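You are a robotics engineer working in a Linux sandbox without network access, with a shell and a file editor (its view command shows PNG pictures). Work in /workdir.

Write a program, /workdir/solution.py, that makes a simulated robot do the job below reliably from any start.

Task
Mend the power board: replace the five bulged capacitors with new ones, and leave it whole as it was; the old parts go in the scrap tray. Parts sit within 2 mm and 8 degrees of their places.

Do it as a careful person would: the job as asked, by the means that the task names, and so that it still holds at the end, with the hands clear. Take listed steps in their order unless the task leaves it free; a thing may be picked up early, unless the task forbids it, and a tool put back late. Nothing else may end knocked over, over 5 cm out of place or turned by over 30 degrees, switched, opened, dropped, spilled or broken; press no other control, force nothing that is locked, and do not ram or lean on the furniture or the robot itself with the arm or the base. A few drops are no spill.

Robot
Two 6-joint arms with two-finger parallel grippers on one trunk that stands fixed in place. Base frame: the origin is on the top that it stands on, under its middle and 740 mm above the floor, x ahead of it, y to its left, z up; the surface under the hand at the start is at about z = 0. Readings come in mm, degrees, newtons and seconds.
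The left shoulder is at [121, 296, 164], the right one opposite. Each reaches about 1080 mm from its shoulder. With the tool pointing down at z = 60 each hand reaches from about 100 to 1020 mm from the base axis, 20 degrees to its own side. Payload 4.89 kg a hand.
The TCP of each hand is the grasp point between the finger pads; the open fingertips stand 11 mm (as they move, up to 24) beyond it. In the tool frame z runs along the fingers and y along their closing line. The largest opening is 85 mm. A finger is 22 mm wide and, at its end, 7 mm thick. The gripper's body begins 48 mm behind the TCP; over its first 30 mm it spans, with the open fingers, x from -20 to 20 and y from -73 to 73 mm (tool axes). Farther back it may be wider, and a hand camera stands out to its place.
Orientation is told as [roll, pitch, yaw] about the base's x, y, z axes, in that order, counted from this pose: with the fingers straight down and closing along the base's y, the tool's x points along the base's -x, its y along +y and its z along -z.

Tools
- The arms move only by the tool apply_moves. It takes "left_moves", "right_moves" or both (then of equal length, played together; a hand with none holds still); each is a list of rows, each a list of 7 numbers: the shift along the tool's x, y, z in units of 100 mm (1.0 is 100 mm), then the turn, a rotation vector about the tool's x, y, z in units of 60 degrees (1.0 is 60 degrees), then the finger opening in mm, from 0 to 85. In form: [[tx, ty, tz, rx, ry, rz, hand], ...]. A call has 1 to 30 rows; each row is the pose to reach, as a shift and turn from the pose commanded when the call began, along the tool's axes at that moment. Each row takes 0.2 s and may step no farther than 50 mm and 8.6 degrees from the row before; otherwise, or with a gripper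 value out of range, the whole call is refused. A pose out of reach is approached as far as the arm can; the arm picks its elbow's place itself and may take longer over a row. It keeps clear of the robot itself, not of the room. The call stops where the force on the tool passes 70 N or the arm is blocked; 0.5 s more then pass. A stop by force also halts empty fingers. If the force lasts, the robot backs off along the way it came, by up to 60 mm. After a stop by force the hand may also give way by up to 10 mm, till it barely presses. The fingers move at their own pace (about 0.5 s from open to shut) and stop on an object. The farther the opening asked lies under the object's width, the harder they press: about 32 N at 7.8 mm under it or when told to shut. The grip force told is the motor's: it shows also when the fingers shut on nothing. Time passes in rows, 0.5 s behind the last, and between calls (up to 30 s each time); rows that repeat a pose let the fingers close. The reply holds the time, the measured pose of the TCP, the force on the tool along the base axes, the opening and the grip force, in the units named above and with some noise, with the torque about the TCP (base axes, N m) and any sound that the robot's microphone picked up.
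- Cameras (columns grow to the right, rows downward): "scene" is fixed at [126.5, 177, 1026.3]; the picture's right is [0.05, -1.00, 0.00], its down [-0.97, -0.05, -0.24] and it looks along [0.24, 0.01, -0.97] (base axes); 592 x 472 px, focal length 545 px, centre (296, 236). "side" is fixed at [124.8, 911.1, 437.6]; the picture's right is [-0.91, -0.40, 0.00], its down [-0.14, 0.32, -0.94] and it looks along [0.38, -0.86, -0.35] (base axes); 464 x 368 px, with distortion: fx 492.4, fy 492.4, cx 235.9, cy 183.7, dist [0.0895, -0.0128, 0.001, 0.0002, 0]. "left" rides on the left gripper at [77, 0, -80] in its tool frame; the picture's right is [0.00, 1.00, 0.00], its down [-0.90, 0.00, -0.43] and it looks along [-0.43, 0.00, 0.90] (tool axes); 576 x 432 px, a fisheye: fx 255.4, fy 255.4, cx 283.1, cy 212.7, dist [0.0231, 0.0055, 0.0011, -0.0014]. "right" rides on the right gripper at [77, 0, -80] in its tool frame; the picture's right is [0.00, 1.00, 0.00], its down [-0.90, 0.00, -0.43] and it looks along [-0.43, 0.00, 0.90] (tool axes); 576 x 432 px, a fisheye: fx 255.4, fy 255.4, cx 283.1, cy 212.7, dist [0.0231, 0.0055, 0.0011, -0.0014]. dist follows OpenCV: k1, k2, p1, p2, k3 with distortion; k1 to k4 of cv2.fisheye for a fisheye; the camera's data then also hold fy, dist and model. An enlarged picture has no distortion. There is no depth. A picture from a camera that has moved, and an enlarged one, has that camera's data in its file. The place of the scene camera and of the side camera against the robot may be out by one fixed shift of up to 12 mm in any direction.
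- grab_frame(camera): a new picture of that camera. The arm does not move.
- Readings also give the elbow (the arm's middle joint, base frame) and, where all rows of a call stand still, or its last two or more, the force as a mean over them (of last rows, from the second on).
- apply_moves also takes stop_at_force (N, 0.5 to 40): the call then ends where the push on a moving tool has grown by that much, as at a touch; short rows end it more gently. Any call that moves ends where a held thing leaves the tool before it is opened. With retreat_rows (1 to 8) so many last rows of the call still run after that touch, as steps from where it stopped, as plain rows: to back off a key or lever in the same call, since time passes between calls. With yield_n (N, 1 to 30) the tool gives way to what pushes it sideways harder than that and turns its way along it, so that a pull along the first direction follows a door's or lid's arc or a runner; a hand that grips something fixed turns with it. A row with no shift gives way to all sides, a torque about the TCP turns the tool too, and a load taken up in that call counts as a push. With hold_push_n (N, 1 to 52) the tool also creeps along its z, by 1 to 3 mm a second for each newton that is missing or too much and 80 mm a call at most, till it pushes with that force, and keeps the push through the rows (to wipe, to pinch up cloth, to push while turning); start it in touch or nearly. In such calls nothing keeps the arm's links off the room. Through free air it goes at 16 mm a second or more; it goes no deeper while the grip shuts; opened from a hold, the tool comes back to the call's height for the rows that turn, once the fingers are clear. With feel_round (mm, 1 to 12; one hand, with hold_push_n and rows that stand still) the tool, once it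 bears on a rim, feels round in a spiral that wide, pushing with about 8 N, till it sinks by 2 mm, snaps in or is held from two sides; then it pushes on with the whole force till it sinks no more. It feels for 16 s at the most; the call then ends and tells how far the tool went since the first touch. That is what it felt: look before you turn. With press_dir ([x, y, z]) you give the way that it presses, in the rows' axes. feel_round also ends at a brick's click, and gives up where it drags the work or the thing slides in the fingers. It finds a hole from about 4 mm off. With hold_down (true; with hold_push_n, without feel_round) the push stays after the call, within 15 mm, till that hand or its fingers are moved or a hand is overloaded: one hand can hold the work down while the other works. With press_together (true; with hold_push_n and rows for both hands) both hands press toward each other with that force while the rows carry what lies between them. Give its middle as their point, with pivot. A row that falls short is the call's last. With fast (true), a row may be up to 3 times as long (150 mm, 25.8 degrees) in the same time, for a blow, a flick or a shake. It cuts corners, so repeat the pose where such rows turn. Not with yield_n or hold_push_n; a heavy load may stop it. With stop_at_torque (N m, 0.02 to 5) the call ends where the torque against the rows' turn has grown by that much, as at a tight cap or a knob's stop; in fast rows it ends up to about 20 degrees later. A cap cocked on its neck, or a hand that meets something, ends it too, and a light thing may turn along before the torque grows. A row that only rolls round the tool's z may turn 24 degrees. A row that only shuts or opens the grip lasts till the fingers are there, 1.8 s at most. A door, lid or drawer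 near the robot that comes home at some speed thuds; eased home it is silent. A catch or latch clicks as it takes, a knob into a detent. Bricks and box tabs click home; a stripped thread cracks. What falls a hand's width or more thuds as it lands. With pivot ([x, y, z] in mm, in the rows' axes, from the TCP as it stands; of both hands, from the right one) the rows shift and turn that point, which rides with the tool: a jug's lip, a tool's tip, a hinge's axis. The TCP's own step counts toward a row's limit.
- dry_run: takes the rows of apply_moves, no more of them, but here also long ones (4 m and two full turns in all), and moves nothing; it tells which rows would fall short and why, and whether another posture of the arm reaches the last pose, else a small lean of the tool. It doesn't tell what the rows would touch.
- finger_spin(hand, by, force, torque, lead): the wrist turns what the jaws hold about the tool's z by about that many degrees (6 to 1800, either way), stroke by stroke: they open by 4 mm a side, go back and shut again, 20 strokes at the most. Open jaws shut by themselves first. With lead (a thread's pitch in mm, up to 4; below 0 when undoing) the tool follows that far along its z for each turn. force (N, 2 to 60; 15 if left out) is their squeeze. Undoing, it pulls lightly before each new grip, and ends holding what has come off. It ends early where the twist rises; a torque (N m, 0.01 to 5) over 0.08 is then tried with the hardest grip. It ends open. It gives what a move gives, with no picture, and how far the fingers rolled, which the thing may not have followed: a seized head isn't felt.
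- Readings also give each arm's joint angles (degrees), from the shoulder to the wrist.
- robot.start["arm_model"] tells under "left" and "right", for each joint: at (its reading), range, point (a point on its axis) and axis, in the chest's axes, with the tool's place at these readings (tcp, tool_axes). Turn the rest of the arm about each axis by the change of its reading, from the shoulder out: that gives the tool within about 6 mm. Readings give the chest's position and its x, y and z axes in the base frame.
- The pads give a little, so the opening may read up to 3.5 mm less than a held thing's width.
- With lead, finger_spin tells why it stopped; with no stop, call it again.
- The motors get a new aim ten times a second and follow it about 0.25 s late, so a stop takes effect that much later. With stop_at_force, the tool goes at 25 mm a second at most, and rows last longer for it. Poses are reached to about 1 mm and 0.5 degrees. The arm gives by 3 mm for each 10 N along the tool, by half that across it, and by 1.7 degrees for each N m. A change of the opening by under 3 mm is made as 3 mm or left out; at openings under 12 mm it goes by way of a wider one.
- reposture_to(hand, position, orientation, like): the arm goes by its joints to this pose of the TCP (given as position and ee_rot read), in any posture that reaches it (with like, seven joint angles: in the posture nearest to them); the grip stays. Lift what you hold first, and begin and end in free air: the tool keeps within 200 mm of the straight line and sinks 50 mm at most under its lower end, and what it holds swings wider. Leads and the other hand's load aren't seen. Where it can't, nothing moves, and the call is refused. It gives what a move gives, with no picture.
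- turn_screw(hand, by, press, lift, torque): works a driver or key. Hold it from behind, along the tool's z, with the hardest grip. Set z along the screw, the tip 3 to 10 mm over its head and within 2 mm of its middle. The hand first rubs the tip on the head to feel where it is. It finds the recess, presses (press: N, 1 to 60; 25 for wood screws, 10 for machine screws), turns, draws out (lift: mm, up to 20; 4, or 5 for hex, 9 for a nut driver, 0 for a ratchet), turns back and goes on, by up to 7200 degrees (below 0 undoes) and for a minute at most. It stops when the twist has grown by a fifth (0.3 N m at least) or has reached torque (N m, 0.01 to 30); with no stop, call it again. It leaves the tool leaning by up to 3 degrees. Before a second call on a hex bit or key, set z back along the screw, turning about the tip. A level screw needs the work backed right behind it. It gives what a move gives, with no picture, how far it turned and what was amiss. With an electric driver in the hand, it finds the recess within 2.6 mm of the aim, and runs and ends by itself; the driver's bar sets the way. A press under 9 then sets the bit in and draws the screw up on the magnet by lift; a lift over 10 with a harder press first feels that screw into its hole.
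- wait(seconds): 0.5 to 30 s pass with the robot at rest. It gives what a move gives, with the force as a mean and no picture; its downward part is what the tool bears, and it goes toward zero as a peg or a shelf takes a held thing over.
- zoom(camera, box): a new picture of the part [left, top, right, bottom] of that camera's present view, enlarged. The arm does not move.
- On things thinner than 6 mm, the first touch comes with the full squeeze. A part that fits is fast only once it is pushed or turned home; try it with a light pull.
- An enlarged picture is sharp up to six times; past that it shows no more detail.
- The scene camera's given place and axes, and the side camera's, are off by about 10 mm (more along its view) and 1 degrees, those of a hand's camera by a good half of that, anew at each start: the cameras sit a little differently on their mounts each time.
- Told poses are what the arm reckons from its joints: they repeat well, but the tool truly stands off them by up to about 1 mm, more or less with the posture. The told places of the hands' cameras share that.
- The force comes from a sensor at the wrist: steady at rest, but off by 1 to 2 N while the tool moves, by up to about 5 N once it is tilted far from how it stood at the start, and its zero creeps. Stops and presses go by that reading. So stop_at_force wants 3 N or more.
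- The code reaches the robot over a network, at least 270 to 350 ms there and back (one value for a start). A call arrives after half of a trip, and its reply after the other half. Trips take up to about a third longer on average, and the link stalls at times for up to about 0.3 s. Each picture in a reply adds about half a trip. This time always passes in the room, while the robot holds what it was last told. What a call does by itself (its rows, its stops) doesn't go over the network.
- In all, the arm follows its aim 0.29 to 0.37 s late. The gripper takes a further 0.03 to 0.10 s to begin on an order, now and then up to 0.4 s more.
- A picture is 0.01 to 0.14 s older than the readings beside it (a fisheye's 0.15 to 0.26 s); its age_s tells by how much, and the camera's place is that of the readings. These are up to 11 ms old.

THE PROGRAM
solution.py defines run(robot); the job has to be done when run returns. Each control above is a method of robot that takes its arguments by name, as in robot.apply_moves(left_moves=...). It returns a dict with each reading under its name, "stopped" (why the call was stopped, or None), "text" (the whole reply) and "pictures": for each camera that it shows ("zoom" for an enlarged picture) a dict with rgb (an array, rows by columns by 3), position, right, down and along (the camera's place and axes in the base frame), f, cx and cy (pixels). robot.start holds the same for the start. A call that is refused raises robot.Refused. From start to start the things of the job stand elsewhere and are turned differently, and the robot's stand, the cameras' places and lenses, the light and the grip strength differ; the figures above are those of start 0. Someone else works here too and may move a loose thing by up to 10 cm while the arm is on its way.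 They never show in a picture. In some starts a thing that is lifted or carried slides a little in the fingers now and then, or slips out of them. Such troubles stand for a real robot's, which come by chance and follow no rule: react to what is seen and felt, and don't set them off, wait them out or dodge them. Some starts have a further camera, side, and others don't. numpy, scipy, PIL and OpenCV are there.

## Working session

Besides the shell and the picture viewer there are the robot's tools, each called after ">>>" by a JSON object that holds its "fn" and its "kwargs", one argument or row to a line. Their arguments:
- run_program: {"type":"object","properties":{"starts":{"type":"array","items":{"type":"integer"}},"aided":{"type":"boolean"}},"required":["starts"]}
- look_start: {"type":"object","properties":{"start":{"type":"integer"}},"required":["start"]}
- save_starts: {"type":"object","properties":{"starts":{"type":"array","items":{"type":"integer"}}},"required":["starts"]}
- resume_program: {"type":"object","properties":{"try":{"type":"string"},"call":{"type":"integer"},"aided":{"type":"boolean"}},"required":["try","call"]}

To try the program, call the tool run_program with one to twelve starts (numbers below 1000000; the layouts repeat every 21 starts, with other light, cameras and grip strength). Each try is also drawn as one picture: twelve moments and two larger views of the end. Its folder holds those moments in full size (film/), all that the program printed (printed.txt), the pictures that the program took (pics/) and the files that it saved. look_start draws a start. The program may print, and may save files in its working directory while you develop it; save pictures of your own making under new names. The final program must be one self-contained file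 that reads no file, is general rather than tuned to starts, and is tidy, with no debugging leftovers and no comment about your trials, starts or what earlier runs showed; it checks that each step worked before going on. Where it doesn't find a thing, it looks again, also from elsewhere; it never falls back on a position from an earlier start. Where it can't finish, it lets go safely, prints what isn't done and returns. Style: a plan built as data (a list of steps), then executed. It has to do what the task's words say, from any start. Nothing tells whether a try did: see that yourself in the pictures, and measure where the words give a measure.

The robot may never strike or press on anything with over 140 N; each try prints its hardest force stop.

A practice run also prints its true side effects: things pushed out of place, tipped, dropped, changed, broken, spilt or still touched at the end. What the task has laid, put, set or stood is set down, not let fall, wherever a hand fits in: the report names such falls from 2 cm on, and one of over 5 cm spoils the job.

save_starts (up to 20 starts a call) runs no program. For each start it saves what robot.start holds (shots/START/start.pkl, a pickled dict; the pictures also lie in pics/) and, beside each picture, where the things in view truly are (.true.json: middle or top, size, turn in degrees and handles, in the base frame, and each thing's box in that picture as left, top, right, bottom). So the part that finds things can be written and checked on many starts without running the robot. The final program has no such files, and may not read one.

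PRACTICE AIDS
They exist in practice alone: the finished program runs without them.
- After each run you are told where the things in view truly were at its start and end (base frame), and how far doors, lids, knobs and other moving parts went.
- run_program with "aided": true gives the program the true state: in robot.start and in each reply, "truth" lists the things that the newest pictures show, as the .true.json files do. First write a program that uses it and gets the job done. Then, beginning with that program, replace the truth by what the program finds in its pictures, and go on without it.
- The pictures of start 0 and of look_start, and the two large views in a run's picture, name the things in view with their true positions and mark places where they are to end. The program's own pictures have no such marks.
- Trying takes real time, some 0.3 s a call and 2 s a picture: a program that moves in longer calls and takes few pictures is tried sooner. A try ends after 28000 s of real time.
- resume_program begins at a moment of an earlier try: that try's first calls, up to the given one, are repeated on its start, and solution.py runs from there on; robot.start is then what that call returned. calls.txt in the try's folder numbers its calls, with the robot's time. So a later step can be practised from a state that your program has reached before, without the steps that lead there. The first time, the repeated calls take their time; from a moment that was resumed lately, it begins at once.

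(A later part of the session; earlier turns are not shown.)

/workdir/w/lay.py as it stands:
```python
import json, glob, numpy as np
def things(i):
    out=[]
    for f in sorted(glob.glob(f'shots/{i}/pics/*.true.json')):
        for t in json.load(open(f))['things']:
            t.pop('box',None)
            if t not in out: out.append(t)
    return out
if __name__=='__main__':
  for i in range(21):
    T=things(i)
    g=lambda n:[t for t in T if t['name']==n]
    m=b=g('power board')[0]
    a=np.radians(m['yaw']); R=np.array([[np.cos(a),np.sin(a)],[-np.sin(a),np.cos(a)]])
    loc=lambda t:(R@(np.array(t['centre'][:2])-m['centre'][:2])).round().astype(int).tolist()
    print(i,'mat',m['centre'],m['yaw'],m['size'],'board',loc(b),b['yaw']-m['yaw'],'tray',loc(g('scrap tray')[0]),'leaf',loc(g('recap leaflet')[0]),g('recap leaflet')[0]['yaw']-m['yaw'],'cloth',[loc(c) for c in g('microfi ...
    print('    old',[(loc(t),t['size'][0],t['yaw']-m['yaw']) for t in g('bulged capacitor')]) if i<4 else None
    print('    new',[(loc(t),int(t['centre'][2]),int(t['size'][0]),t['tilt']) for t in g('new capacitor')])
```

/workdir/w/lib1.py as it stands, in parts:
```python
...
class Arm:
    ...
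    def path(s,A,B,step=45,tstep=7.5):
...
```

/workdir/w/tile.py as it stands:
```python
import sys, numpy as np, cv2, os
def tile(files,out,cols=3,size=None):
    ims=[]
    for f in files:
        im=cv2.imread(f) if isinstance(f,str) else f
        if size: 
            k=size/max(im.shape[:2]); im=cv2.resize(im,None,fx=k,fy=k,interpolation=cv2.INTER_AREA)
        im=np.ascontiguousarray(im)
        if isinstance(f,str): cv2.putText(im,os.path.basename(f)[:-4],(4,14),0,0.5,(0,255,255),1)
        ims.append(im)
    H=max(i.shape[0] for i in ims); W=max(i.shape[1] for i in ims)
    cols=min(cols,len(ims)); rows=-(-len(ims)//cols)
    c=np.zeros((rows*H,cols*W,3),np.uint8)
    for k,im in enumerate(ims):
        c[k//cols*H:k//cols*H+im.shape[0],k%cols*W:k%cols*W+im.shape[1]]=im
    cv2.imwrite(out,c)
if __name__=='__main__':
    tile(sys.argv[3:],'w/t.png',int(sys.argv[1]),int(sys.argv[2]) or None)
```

```bash
cd /workdir && cat w/b1.py w/vl.py w/fake.py; ls runs runs/009_start1 runs/005_start0 shots/0 shots/0/pics; cat runs/009_start1/d006_cap.json | head -c 2500
```

```text
from vl import *
from scipy.optimize import least_squares
B=pose([350,36,0],turn(UP,-90))
Vs=[V(f) for f in sorted(glob.glob('runs/007_start0/d*_board*.png'))]
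v=Vs[0]
off=tf(inv(B),v.hit([320,254],58))-[-22,-28,58]
F=[]
for uv,z,k in [((70,197),20,'s'),((476,196),20,'s'),((464,424),20,'s'),((86,427),20,'s'),((425,221),29,'t'),((442,221),29,'t'),((460,221),29,'t'),((272,372),19,'p'),((271,262),19,'p'),((209,421),19,'p'),((207,336),19,'p'),((121,281),19,'p')]:
    F.append([tf(inv(B),v.hit(uv,z))-off,k])
for p in [(-22,32,58),(-22,-28,58),(38,40,48),(38,-8,48),(84,-38,48)]: F.append([np.array(p,float),'o'])
def templ(k,res,p):
    h={'s':4.2,'t':3.8,'p':4,'o':6 if p[2]>53 else 4.6}[k]
    G=grid(-h,h,-h,h,0,res); x,y=abs(G[...,0]),abs(G[...,1]); r=np.hypot(x,y)
    d={'s':3-r,'t':2.4-r,'p':np.minimum(0.5-np.minimum(x,y),2.7-np.maximum(x,y)),'o':r-h*.7}[k]
    return np.clip(d/res/2+.5,0,1).astype(np.float32),h
def find(v,p,k,rng,res=0.2):
    t,h=templ(k,res,p); a=h+rng
    im=v.samp(tf(B,grid(-a,a,-a,a,0,res)+p)).min(-1).astype(np.float32)
    m=cv2.matchTemplate(im,t,cv2.TM_CCOEFF_NORMED); j,i=np.unravel_index(m.argmax(),m.shape)
    if m.max()<0.7 or not(0<i<m.shape[1]-1 and 0<j<m.shape[0]-1): return None
    pk=lambda a,b,c:(a-c)/(2*(a-2*b+c))
    d=np.array([i+pk(*m[j,i-1:i+2]),j+pk(*m[j-1:j+2,i]),0])*res-[rng,rng,0]
    return v.proj(tf(B,p+d))
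obs=[(a,f[0],find(v,f[0],'o',14)) for a,v in enumerate(Vs) for f in F[-5:]]; obs=[o for o in obs if o[2] is not None]
x=least_squares(lambda x:np.ravel([Vs[a].proj(tf(B,p),Vs[a].told@twist(x))-o for a,p,o in obs]),np.zeros(6),loss='soft_l1').x; print(len(obs),x)
v=Vs[0]; uvs=[v.proj(tf(B,f[0]+off)) for f in F[:-5]]; v.T=v.told@twist(x)
for f,uv in zip(F,uvs): f[0]=tf(inv(B),v.hit(uv,f[0][2]))
P=np.array([f[0] for f in F]); X=np.zeros((7,6))
for it,rng in enumerate([2.4,2,1,1]):
    obs=[]
    for a,v in enumerate(Vs):
        v.T=v.told@twist(x)@twist(X[a//2])
        for b in range(len(F)):
            o=find(v,P[b],F[b][1],rng)
            if o is not None: obs.append((a,b,o))
    def res(q):
        x=q[:6]; X=q[6:48].reshape(7,6); P=q[48:].reshape(-1,3)
        Ts=[v.told@twist(x)@twist(X[a//2]) for a,v in enumerate(Vs)]
        r=[Vs[a].proj(tf(B,P[b]),Ts[a])-o for a,b,o in obs]
        return np.concatenate([np.ravel(r),(X/[.2,.2,.2,.03,.03,.03]*.2).ravel()])
    s=least_squares(res,np.concatenate([x,X.ravel(),P.ravel()]),loss='soft_l1',f_scale=0.5); q=s.x
    x=q[:6]; X=q[6:48].reshape(7,6); P=q[48:].reshape(-1,3); print(len(obs),np.sqrt(np.mean(s.fun**2)),x.round(2))
for b in range(len(F)): print(F[b][1],P[b].round(2),sum(o[1]==b for o in obs))
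print(X.round(2))
np.save('w/cal7.npy',x)
for z in (0,1): print(np.mean([Vs[a].proj(tf(B,P[b]))-o for a,b,o in obs if a%2==z],0))
print('--- fixed model')
def model(q):
    zs,zt,zo=q
    return np.array([[108,-62,zs],[-108,-62,zs],[-108,62,zs],[108,62,zs],[-79,-48,zt],[-88,-48,zt],[-97,-48,zt],[1.5,32,18],[1.5,-28,18],[38,59.5,18],[38,11.5,18],[84,-18.5,18],[-22,32,zo],[-22,-28,zo],[38,40,zo-10],[38,-8,zo-10],[84,-38,zo-10]])
def res(q):
    x=q[:6]; X=q[6:48].reshape(7,6); P=model(q[48:51]); BB=B@twist(q[51:57])
    Ts=[v.told@twist(x)@twist(X[a//2]) for a,v in enumerate(Vs)]
    r=[Vs[a].proj(tf(BB,P[b]),Ts[a])+q[57:59]-o for a,b,o in obs]
    return np.concatenate([np.ravel(r),(X/[.2,.2,.2,.03,.03,.03]*.2).ravel()])
s=least_squares(res,np.concatenate([x,X.ravel(),[19.6,29,60],np.zeros(8)]),loss='soft_l1',f_scale=0.5); q=s.x
print(np.sqrt(np.mean(s.fun**2)),q[:6].round(2),q[48:].round(2))
r=s.fun[:2*len(obs)].reshape(-1,2)
x=q[:6]; BB=B@twist(q[51:57]); np.savez('w/cal7.npz',x=x,B=BB)
O=[V(f) for f in sorted(glob.glob('runs/007_start0/d0*overz.png')+glob.glob('runs/007_start0/d0*leaf.png'))]
for v in Vs+O: v.T=inv(BB)@v.told@twist(x); v.c['cx']+=q[57]; v.c['cy']+=q[58]
def tri(*L):
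    A=np.zeros((3,3));b=np.zeros(3)
    for v,uv in L:
        d=v.ray(uv); M=np.eye(3)-np.outer(d,d); A+=M; b+=M@v.T[:3,3]
    return np.linalg.solve(A,b).round(1)
print('transf',tri((Vs[0],(426,266)),(Vs[2],(424,323)),(Vs[4],(214,228))),tri((Vs[0],(480,419)),(Vs[2],(452,441)),(Vs[4],(418,137))))
print('leaf bottom',tri((O[2],(320,198)),(O[3],(413,239))),tri((O[2],(178,392)),(O[3],(102,148))),'top',tri((O[2],(538,435)),(O[3],(413,453))),'prop',O[2].hit((428,258),0))
ims=[]
for v,z,box in [(O[0],11,(-340,-100,-160,160)),(O[1],29,(100,340,-160,160)),(Vs[0],18,(-130,130,-160,160))]:
    im=v.samp(grid(*box,z,0.4)).copy()
    for X in range(-340,340,20):
        u=int((X-box[0])/.4); cv2.line(im,(u,0),(u,900),(255,255,0) if X%100==0 else (128,128,128),1)
    for Y in range(-160,160,20):
        u=int((Y-box[2])/.4); cv2.line(im,(0,u),(900,u),(255,255,0) if Y%100==0 else (128,128,128),1)
    ims.append(im[::-1])
cv2.imwrite('w/t.png',np.hstack(ims)[...,::-1])
print('sink',tri((Vs[0],(69,339)),(Vs[5],(280,543))),tri((Vs[0],(108,423)),(Vs[5],(459,475))),tri((Vs[0],(104,339)),(Vs[5],(302,475))))
import sys; sys.path.insert(0,'/workdir/w')
from lib1 import *
import glob
class V:
    def __init__(s,f):
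        f=f.replace('.png','').replace('.json',''); s.f=f; s.c=c=json.load(open(f+'.json')); s.rgb=cv2.imread(f+'.png')[...,::-1].copy(); s.told=cam_pose(c); s.T=s.told.copy()
    def proj(s,P,T=None):
        T=s.T if T is None else T; Q=(np.asarray(P,float)-T[:3,3])@T[:3,:3]; c=s.c
        return Q[...,:2]/Q[...,2:]*c['f']+[c['cx'],c['cy']]
    def ray(s,uv):
        c=s.c; uv=np.asarray(uv,float); d=np.concatenate([(uv-[c['cx'],c['cy']])/c['f'],np.ones(uv.shape[:-1]+(1,))],-1); return unit(d@s.T[:3,:3].T)
    def hit(s,uv,z):
        d=s.ray(uv); return s.T[:3,3]+d*((z-s.T[2,3])/d[...,2:])
    def samp(s,P,im=None):
        uv=s.proj(P).astype(np.float32); return cv2.remap(s.rgb if im is None else im,uv[...,0],uv[...,1],cv2.INTER_LINEAR)
def tf(T,P): return np.asarray(P,float)@T[:3,:3].T+T[:3,3]
def grid(x0,x1,y0,y1,z,res):
    X,Y=np.meshgrid(np.arange(x0,x1+res/2,res),np.arange(y0,y1+res/2,res)); return np.stack([X,Y,0*X+z],-1)
def twist(x): return pose(x[:3],Rot.from_rotvec(np.radians(x[3:6])).as_matrix())
import pickle, sys, numpy as np, os, time
sys.path.insert(0,'/workdir'); sys.path.insert(0,'/workdir/w')
from lay import things
import solution as S
class Fake:
    class Refused(Exception): pass
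    def __init__(s,i):
        s.start=pickle.load(open(f'/workdir/shots/{i}/start.pkl','rb')); s.start['truth']=things(i); s.r=dict(s.start); s.rows=0
        s.T={h:S.Arm(s,h).at for h in('left','right')}
    def apply_moves(s,**k):
        for h in s.T:
            if h+'_moves' in k:
                rows=np.array(k[h+'_moves']); assert len(rows)<=30; s.rows+=len(rows)+4
                P=S.twist(np.vstack([np.zeros(6),rows[:,:6]])*[100,100,100,60,60,60]); d=S.untwist(S.inv(P[:-1])@P[1:])
                assert S.norm(d[:,:3],axis=1).max()<=50 and S.norm(d[:,3:],axis=1).max()<=8.6
                s.T[h]=s.T[h]@P[-1]; s.r=dict(s.r); s.r[h+'_position']=s.T[h][:3,3]; s.r[h+'_ee_rot']=S.Rotation.from_matrix(s.T[h][:3,:3]@S.TOOL_DOWN).as_euler('xyz',degrees=True)
        return s.r
    def zoom(s,camera,box): return {'pictures':{'zoom':s.start['pictures'][camera]}}
    def grab_frame(s,camera): return s.start
if __name__=='__main__':
    S.dump=lambda *a,**k:None
    for i in map(int,sys.argv[1:]):
        f=Fake(i); t=time.time(); S.run(f); print(i,f.rows*.2,time.time()-t)
runs:
003_start13
004_start0
005_start0
006_start0
007_start0
008_start15
009_start1
009_start10
009_start12
009_start13
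009_start14
009_start15
009_start16
009_start2
009_start3
009_start4
009_start5
009_start8

runs/005_start0:
000_pre.pkl
001_prez.pkl
002_gripz.pkl
003_up.pkl
004_socket.pkl
005_held.pkl
calls.txt
film
film.png
pics
printed.txt
solution.py

runs/009_start1:
calls.txt
d000_over.json
d000_over.png
d001_fish.json
d001_fish.png
d002_board.json
d002_board.png
d003_board.json
d003_board.png
d004_board.json
d004_board.png
d005_over.json
d005_over.png
d006_cap.json
d006_cap.png
d007_cap.json
d007_cap.png
d008_cap.json
d008_cap.png
d009_cap.json
d009_cap.png
d010_cap.json
d010_cap.png
d011_cap.json
d011_cap.png
d012_cap.json
d012_cap.png
d013_cap.json
d013_cap.png
d014_cap.json
d014_cap.png
d015_cap.json
d015_cap.png
film
film.png
pics
printed.txt
solution.py

shots/0:
pics
start.pkl

shots/0/pics:
000_left.json
000_left.png
000_left.true.json
000_right.json
000_right.png
000_right.true.json
000_scene.json
000_scene.png
000_scene.true.json
000_side.json
000_side.png
000_side.true.json
{"position": [440.5, 197.2, 162.3], "right": [-0.591, 0.8057, -0.0417], "down": [0.7458, 0.5653, 0.3523], "along": [0.3074, 0.177, -0.935], "f": 894.6, "cx": 754.0, "cy": 436.8, "age_s": 0.202, "tool": [[-0.8051561496502235, -0.5915847168726974, -0.04184611622453795, 498.4], [-0.5871299627984247, 0.80507030384634, -0.0844997789883651, 236.0], [0.08367784333231548, -0.043466408034395373, -0.995544418852238, 76.3], [0.0, 0.0, 0.0, 1.0]], "width": 85.3, "truth": [{"name": "new capacitor", "centre": [514.0, 155.0, 15.0], "size": [29.0, 29.0, 46.0], "yaw": 55.0, "tilt": 90, "foot_top_z": [-6.0, 36.0]}, {"name": "new capacitor", "centre": [482.0, 290.0, 19.0], "size": [29.0, 29.0, 46.0], "yaw": -89.0, "tilt": 90, "foot_top_z": [4.0, 33.0]}, {"name": "new capacitor", "centre": [419.0, 190.0, 18.0], "size":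 [22.0, 22.0, 36.0], "yaw": 180.0, "tilt": 67, "foot_top_z": [1.0, 35.0]}, {"name": "new capacitor", "centre": [259.0, 207.0, 15.0], "size": [22.0, 22.0, 36.0], "yaw": 92.0, "tilt": 90, "foot_top_z": [4.0, 26.0]}, {"name": "new capacitor", "centre": [347.0, 247.0, 24.0], "size": [22.0, 22.0, 36.0], "yaw": 0.0, "tilt": 0, "foot_top_z": [6.0, 42.0]}, {"name": "bulged capacitor", "centre": [382.0, 8.0, 35.0], "size": [29.0, 29.0, 46.0], "yaw": -90.0, "tilt": 0, "foot_top_z": [13.0, 58.0]}, {"name": "bulged capacitor", "centre": [322.0, 8.0, 35.0], "size": [29.0, 29.0, 46.0], "yaw": -90.0, "tilt": 0, "foot_top_z": [13.0, 58.0]}, {"name": "bulged capacitor", "centre": [390.0, -52.0, 30.0], "size": [22.0, 22.0, 36.0], "yaw": -90.0, "tilt": 0, "foot_top_z": [13.0, 48.0]}, {"name": "bulged capacitor", "centre": [342.0, -52.0, 30.0], "size": [22.0, 22.0, 36.0], "yaw": -90.0, "tilt": 0, "foot_top_z": [13.0, 48.0]}, {"name": "bulged capacitor", "centre": [312.0, -98.0, 30.0], "size": [22.0, 22.0, 36.0], "yaw": -90.0, "tilt": 0, "foot_top_z": [13.0, 48.0]}, {"name": "scrap", "top": [350.0, -236.0, 8.0], "size": [134.0, 184.0], "yaw": -90.0}, {"name": "power board", "centre": [350.0, -14.0, 37.0], "size": [240.0, 148.0, 66.0], "yaw": -90.0, "tilt": 0, "foot_top_z": [4.0, 70.0]}, {"name": "recap leaflet", "centre": [634.0, 2.0, 133.0], "size": [420.0, 193.0, 265.0], "yaw": -92.0, "tilt": 0, "foot_top_z": [0.0, 265.0]}, {"name": "microfibre cloth", "centre": [335.0, 462.0, 15.0], "corners": [[209.0, 452.0, 1.0], [357.0, 359.0, 1.0], [425.0, 506.0, 7.0], [215.0, 510.0, 1.0]], "top_z": 50.0, "own_corners": [[419.0, 430.0, 9.0], [357.0, 485.0, 1.0], [215.0, 510.0, 1.0], [357.0, 3
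```

View /workdir/start0/pics/000_scene.png

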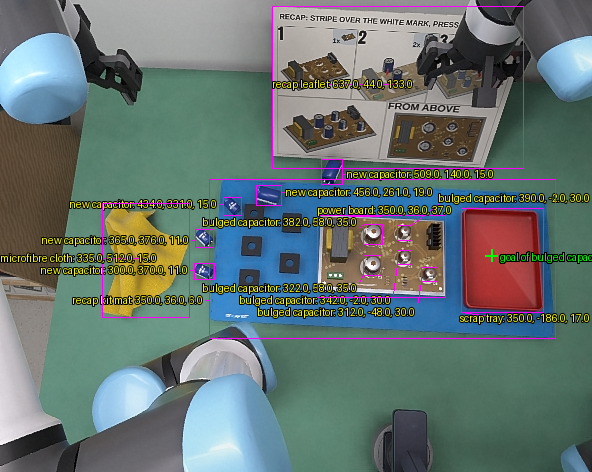

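```bash
cd /workdir && python3 w/tile.py 4 380 runs/009_start16/d*.png
```

```text
(no output)
```

View /workdir/w/t.png

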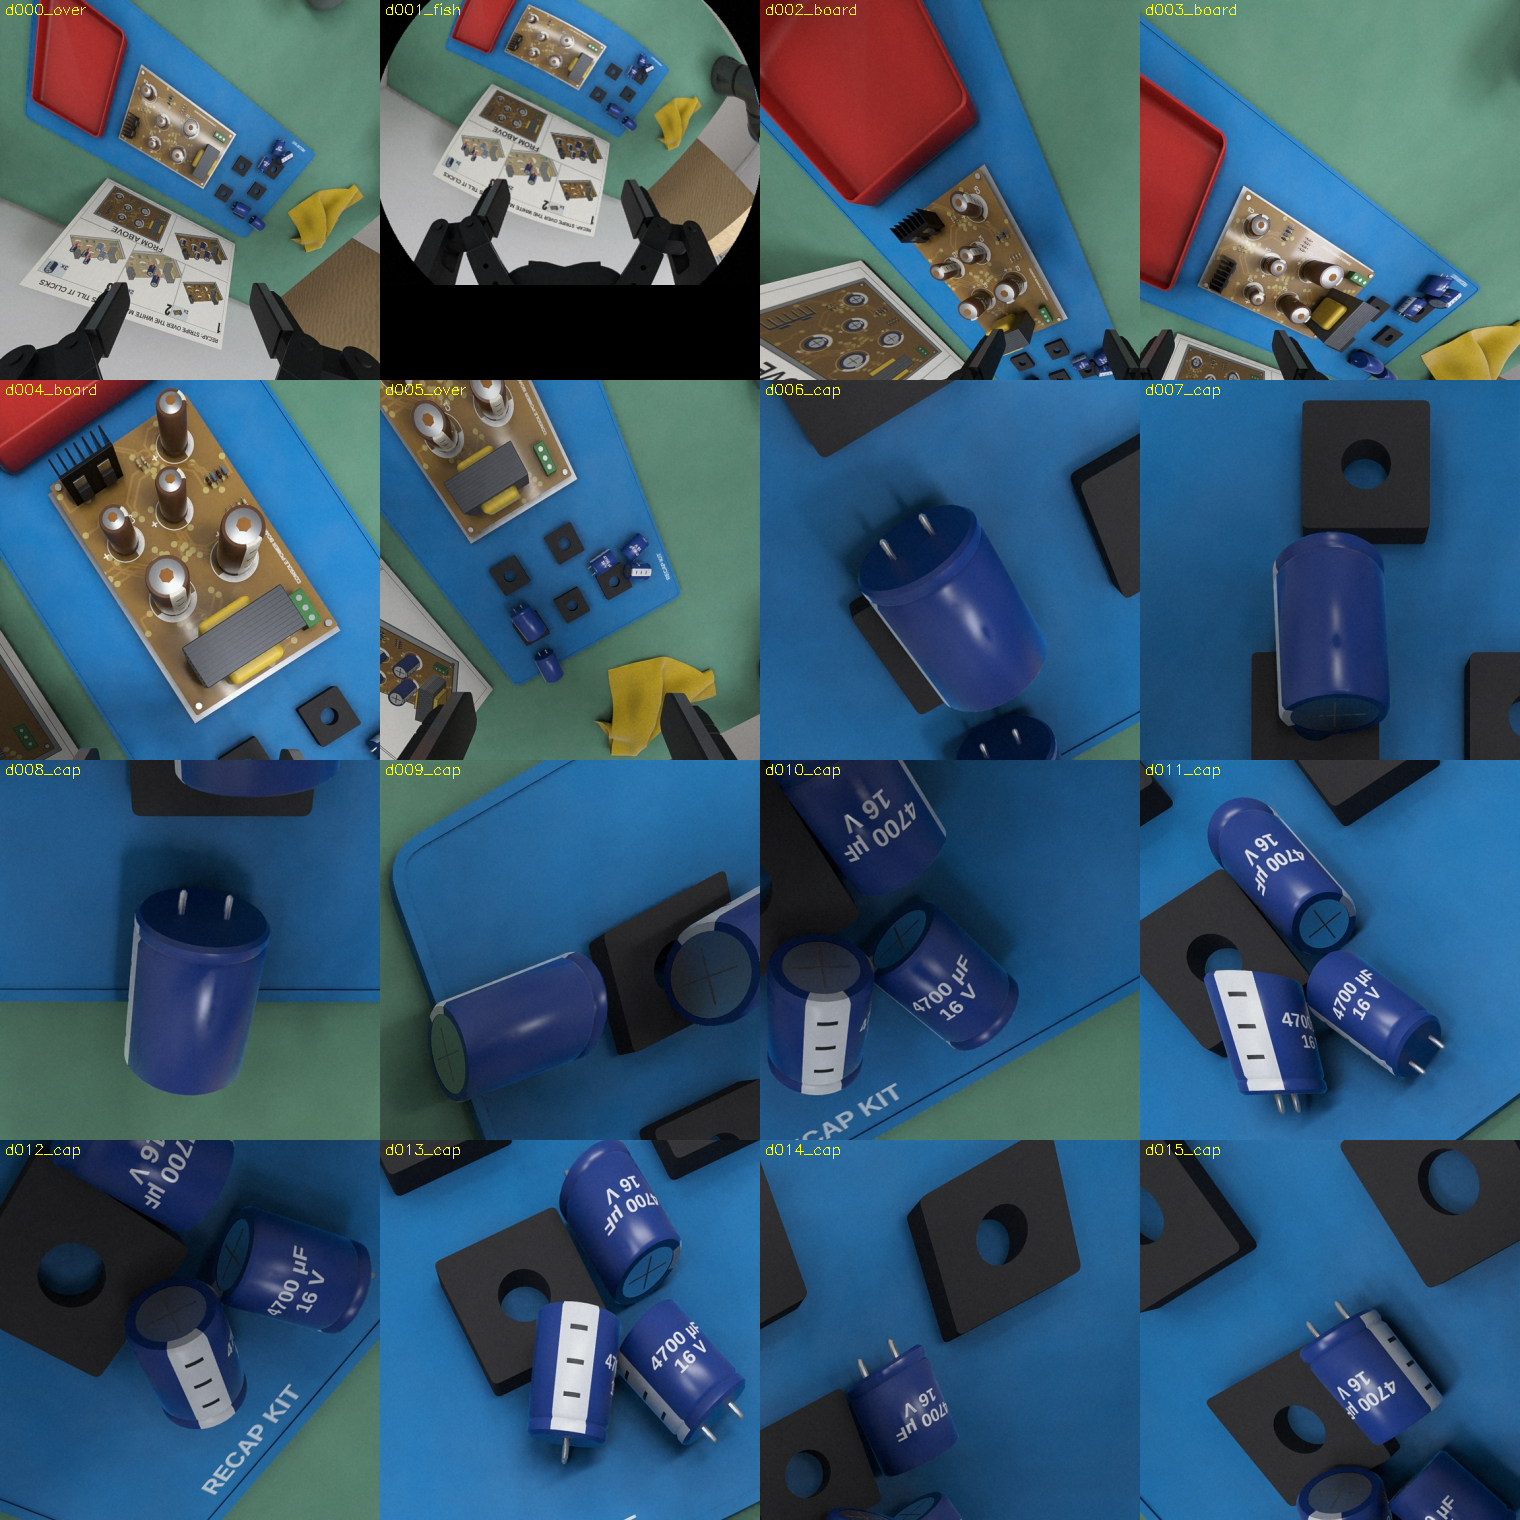

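```bash
cd /workdir && cat > w/hue.py <<'E'
import cv2,numpy as np,glob,sys
sys.path.insert(0,'w'); from tile import tile
ims=[]
for f in ['runs/009_start16/d004_board.png','runs/009_start16/d010_cap.png','runs/009_start3/d003_board.png','runs/009_start15/d008_cap.png']:
    im=cv2.imread(f); x=cv2.GaussianBlur(im.astype(np.float32)/255,(0,0),0.8); h,s,v=cv2.split(cv2.cvtColor(x,cv2.COLOR_BGR2HSV))
    lo=0 if 'board' in f else 190
    ims+=[im,cv2.applyColorMap(np.clip((h-lo)/60*255,0,255).astype(np.uint8),cv2.COLORMAP_JET),cv2.applyColorMap((s*255).astype(np.uint8),cv2.COLORMAP_JET)]
tile(ims,'w/t.png',3,400)
for d in sorted(glob.glob('runs/009_*')):
    im=cv2.imread(d+'/d000_over.png'); h,s,v=cv2.split(cv2.cvtColor(cv2.GaussianBlur(im.astype(np.float32)/255,(0,0),0.8),cv2.COLOR_BGR2HSV)); h=(h+30)%360-30
    o=[]
    for n,m in dict(mat=(h>190)&(h<220)&(s>.5),green=(h>100)&(h<175)&(s>.2),red=(h<12)&(s>.5),yel=(h>40)&(h<60)&(s>.7),wh=(s<.15)&(v>.4)).items():
        o.append(f'{n} {np.percentile(h[m],[3,50,97]).round().astype(int)} s{np.median(s[m]):.2f} v{np.median(v[m]):.2f}')
    print(d[-7:],' | '.join(o))
for i in range(0,21,3):
    im=cv2.imread(f'shots/{i}/pics/000_scene.png'); h,s,v=cv2.split(cv2.cvtColor(cv2.GaussianBlur(im.astype(np.float32)/255,(0,0),0.8),cv2.COLOR_BGR2HSV)); h=(h+30)%360-30
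    o=[]
    for n,m in dict(mat=(h>190)&(h<220)&(s>.5),green=(h>100)&(h<175)&(s>.2),red=(h<12)&(s>.5),yel=(h>40)&(h<60)&(s>.6),wh=(s<.15)&(v>.4)).items():
        o.append(f'{n} {np.percentile(h[m],[3,50,97]).round().astype(int)} s{np.median(s[m]):.2f} v{np.median(v[m]):.2f}')
    print('scene',i,' | '.join(o))
E
python3 w/hue.py
```

```text
_start1 mat [204 208 211] s0.75 v0.53 | green [149 153 158] s0.32 v0.44 | red [-6  1  2] s0.72 v0.52 | yel [46 48 49] s0.79 v0.55 | wh [ 27  88 255] s0.03 v0.60
start10 mat [205 209 212] s0.74 v0.67 | green [155 159 163] s0.32 v0.55 | red [-8  0  1] s0.70 v0.64 | yel [47 48 49] s0.76 v0.68 | wh [ 15 212 257] s0.04 v0.74
start12 mat [204 208 211] s0.74 v0.69 | green [151 154 158] s0.32 v0.58 | red [-6  1  2] s0.70 v0.67 | yel [47 48 49] s0.77 v0.68 | wh [ 36 148 215] s0.03 v0.77
start13 mat [205 209 213] s0.76 v0.56 | green [158 162 165] s0.35 v0.44 | red [-8 -1  0] s0.70 v0.52 | yel [48 49 50] s0.76 v0.53 | wh [ 29 204 220] s0.07 v0.63
start14 mat [204 208 210] s0.74 v0.55 | green [146 149 152] s0.31 v0.46 | red [-6  1  2] s0.73 v0.55 | yel [45 47 48] s0.79 v0.58 | wh [ 15  43 130] s0.03 v0.63
start15 mat [204 207 211] s0.74 v0.53 | green [147 152 156] s0.33 v0.43 | red [-7  1  2] s0.72 v0.49 | yel [47 49 50] s0.78 v0.58 | wh [ 33 137 228] s0.03 v0.58
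start16 mat [204 207 211] s0.73 v0.64 | green [148 153 156] s0.31 v0.52 | red [-5  1  2] s0.71 v0.61 | yel [46 48 49] s0.78 v0.63 | wh [ 27  93 275] s0.02 v0.69
_start2 mat [205 208 212] s0.75 v0.68 | green [155 157 161] s0.33 v0.56 | red [-7  0  1] s0.69 v0.64 | yel [48 49 50] s0.77 v0.65 | wh [ 38 192 212] s0.05 v0.74
_start3 mat [205 208 211] s0.72 v0.72 | green [148 152 157] s0.30 v0.62 | red [-6  1  2] s0.71 v0.74 | yel [45 47 47] s0.77 v0.78 | wh [-25  33 324] s0.03 v0.82
_start4 mat [204 208 211] s0.73 v0.58 | green [146 152 157] s0.32 v0.49 | red [-5  1  2] s0.72 v0.57 | yel [46 48 49] s0.77 v0.66 | wh [ 31  90 233] s0.03 v0.69
_start5 mat [204 208 211] s0.72 v0.68 | green [148 153 156] s0.30 v0.57 | red [-6  1  2] s0.71 v0.65 | yel [46 48 49] s0.77 v0.84 | wh [-22  43 322] s0.02 v0.78
_start8 mat [203 206 209] s0.71 v0.65 | green [140 145 148] s0.31 v0.55 | red [-7  2  3] s0.72 v0.63 | yel [46 48 49] s0.78 v0.73 | wh [ 34  52 123] s0.05 v0.73
scene 0 mat [204 208 212] s0.72 v0.67 | green [149 152 157] s0.30 v0.48 | red [-8  0  1] s0.66 v0.63 | yel [44 47 48] s0.76 v0.76 | wh [ 10 124 306] s0.04 v0.65
scene 3 mat [201 208 214] s0.73 v0.71 | green [155 158 165] s0.32 v0.54 | red [-16   0   0] s0.67 v0.68 | yel [46 48 50] s0.70 v0.81 | wh [-16 223 277] s0.04 v0.68
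scene 6 mat [203 207 210] s0.73 v0.72 | green [146 150 153] s0.32 v0.54 | red [-7  2  2] s0.70 v0.69 | yel [47 49 50] s0.76 v0.83 | wh [ 49  97 169] s0.04 v0.67
scene 9 mat [202 208 212] s0.71 v0.82 | green [152 156 164] s0.33 v0.57 | red [-10   0   0] s0.61 v0.77 | yel [49 50 52] s0.74 v0.83 | wh [ 66 202 223] s0.06 v0.78
scene 12 mat [203 208 211] s0.75 v0.69 | green [155 157 162] s0.35 v0.52 | red [-8  0  1] s0.63 v0.63 | yel [49 51 52] s0.74 v0.73 | wh [ 72 182 211] s0.06 v0.65
scene 15 mat [205 208 211] s0.71 v0.72 | green [150 155 161] s0.32 v0.58 | red [-6  1  1] s0.66 v0.71 | yel [46 49 50] s0.76 v0.82 | wh [ 36  75 219] s0.04 v0.67
scene 18 mat [204 208 212] s0.73 v0.71 | green [152 155 158] s0.32 v0.47 | red [-9  0  1] s0.67 v0.64 | yel [46 48 49] s0.75 v0.80 | wh [ 32 175 223] s0.03 v0.64
```

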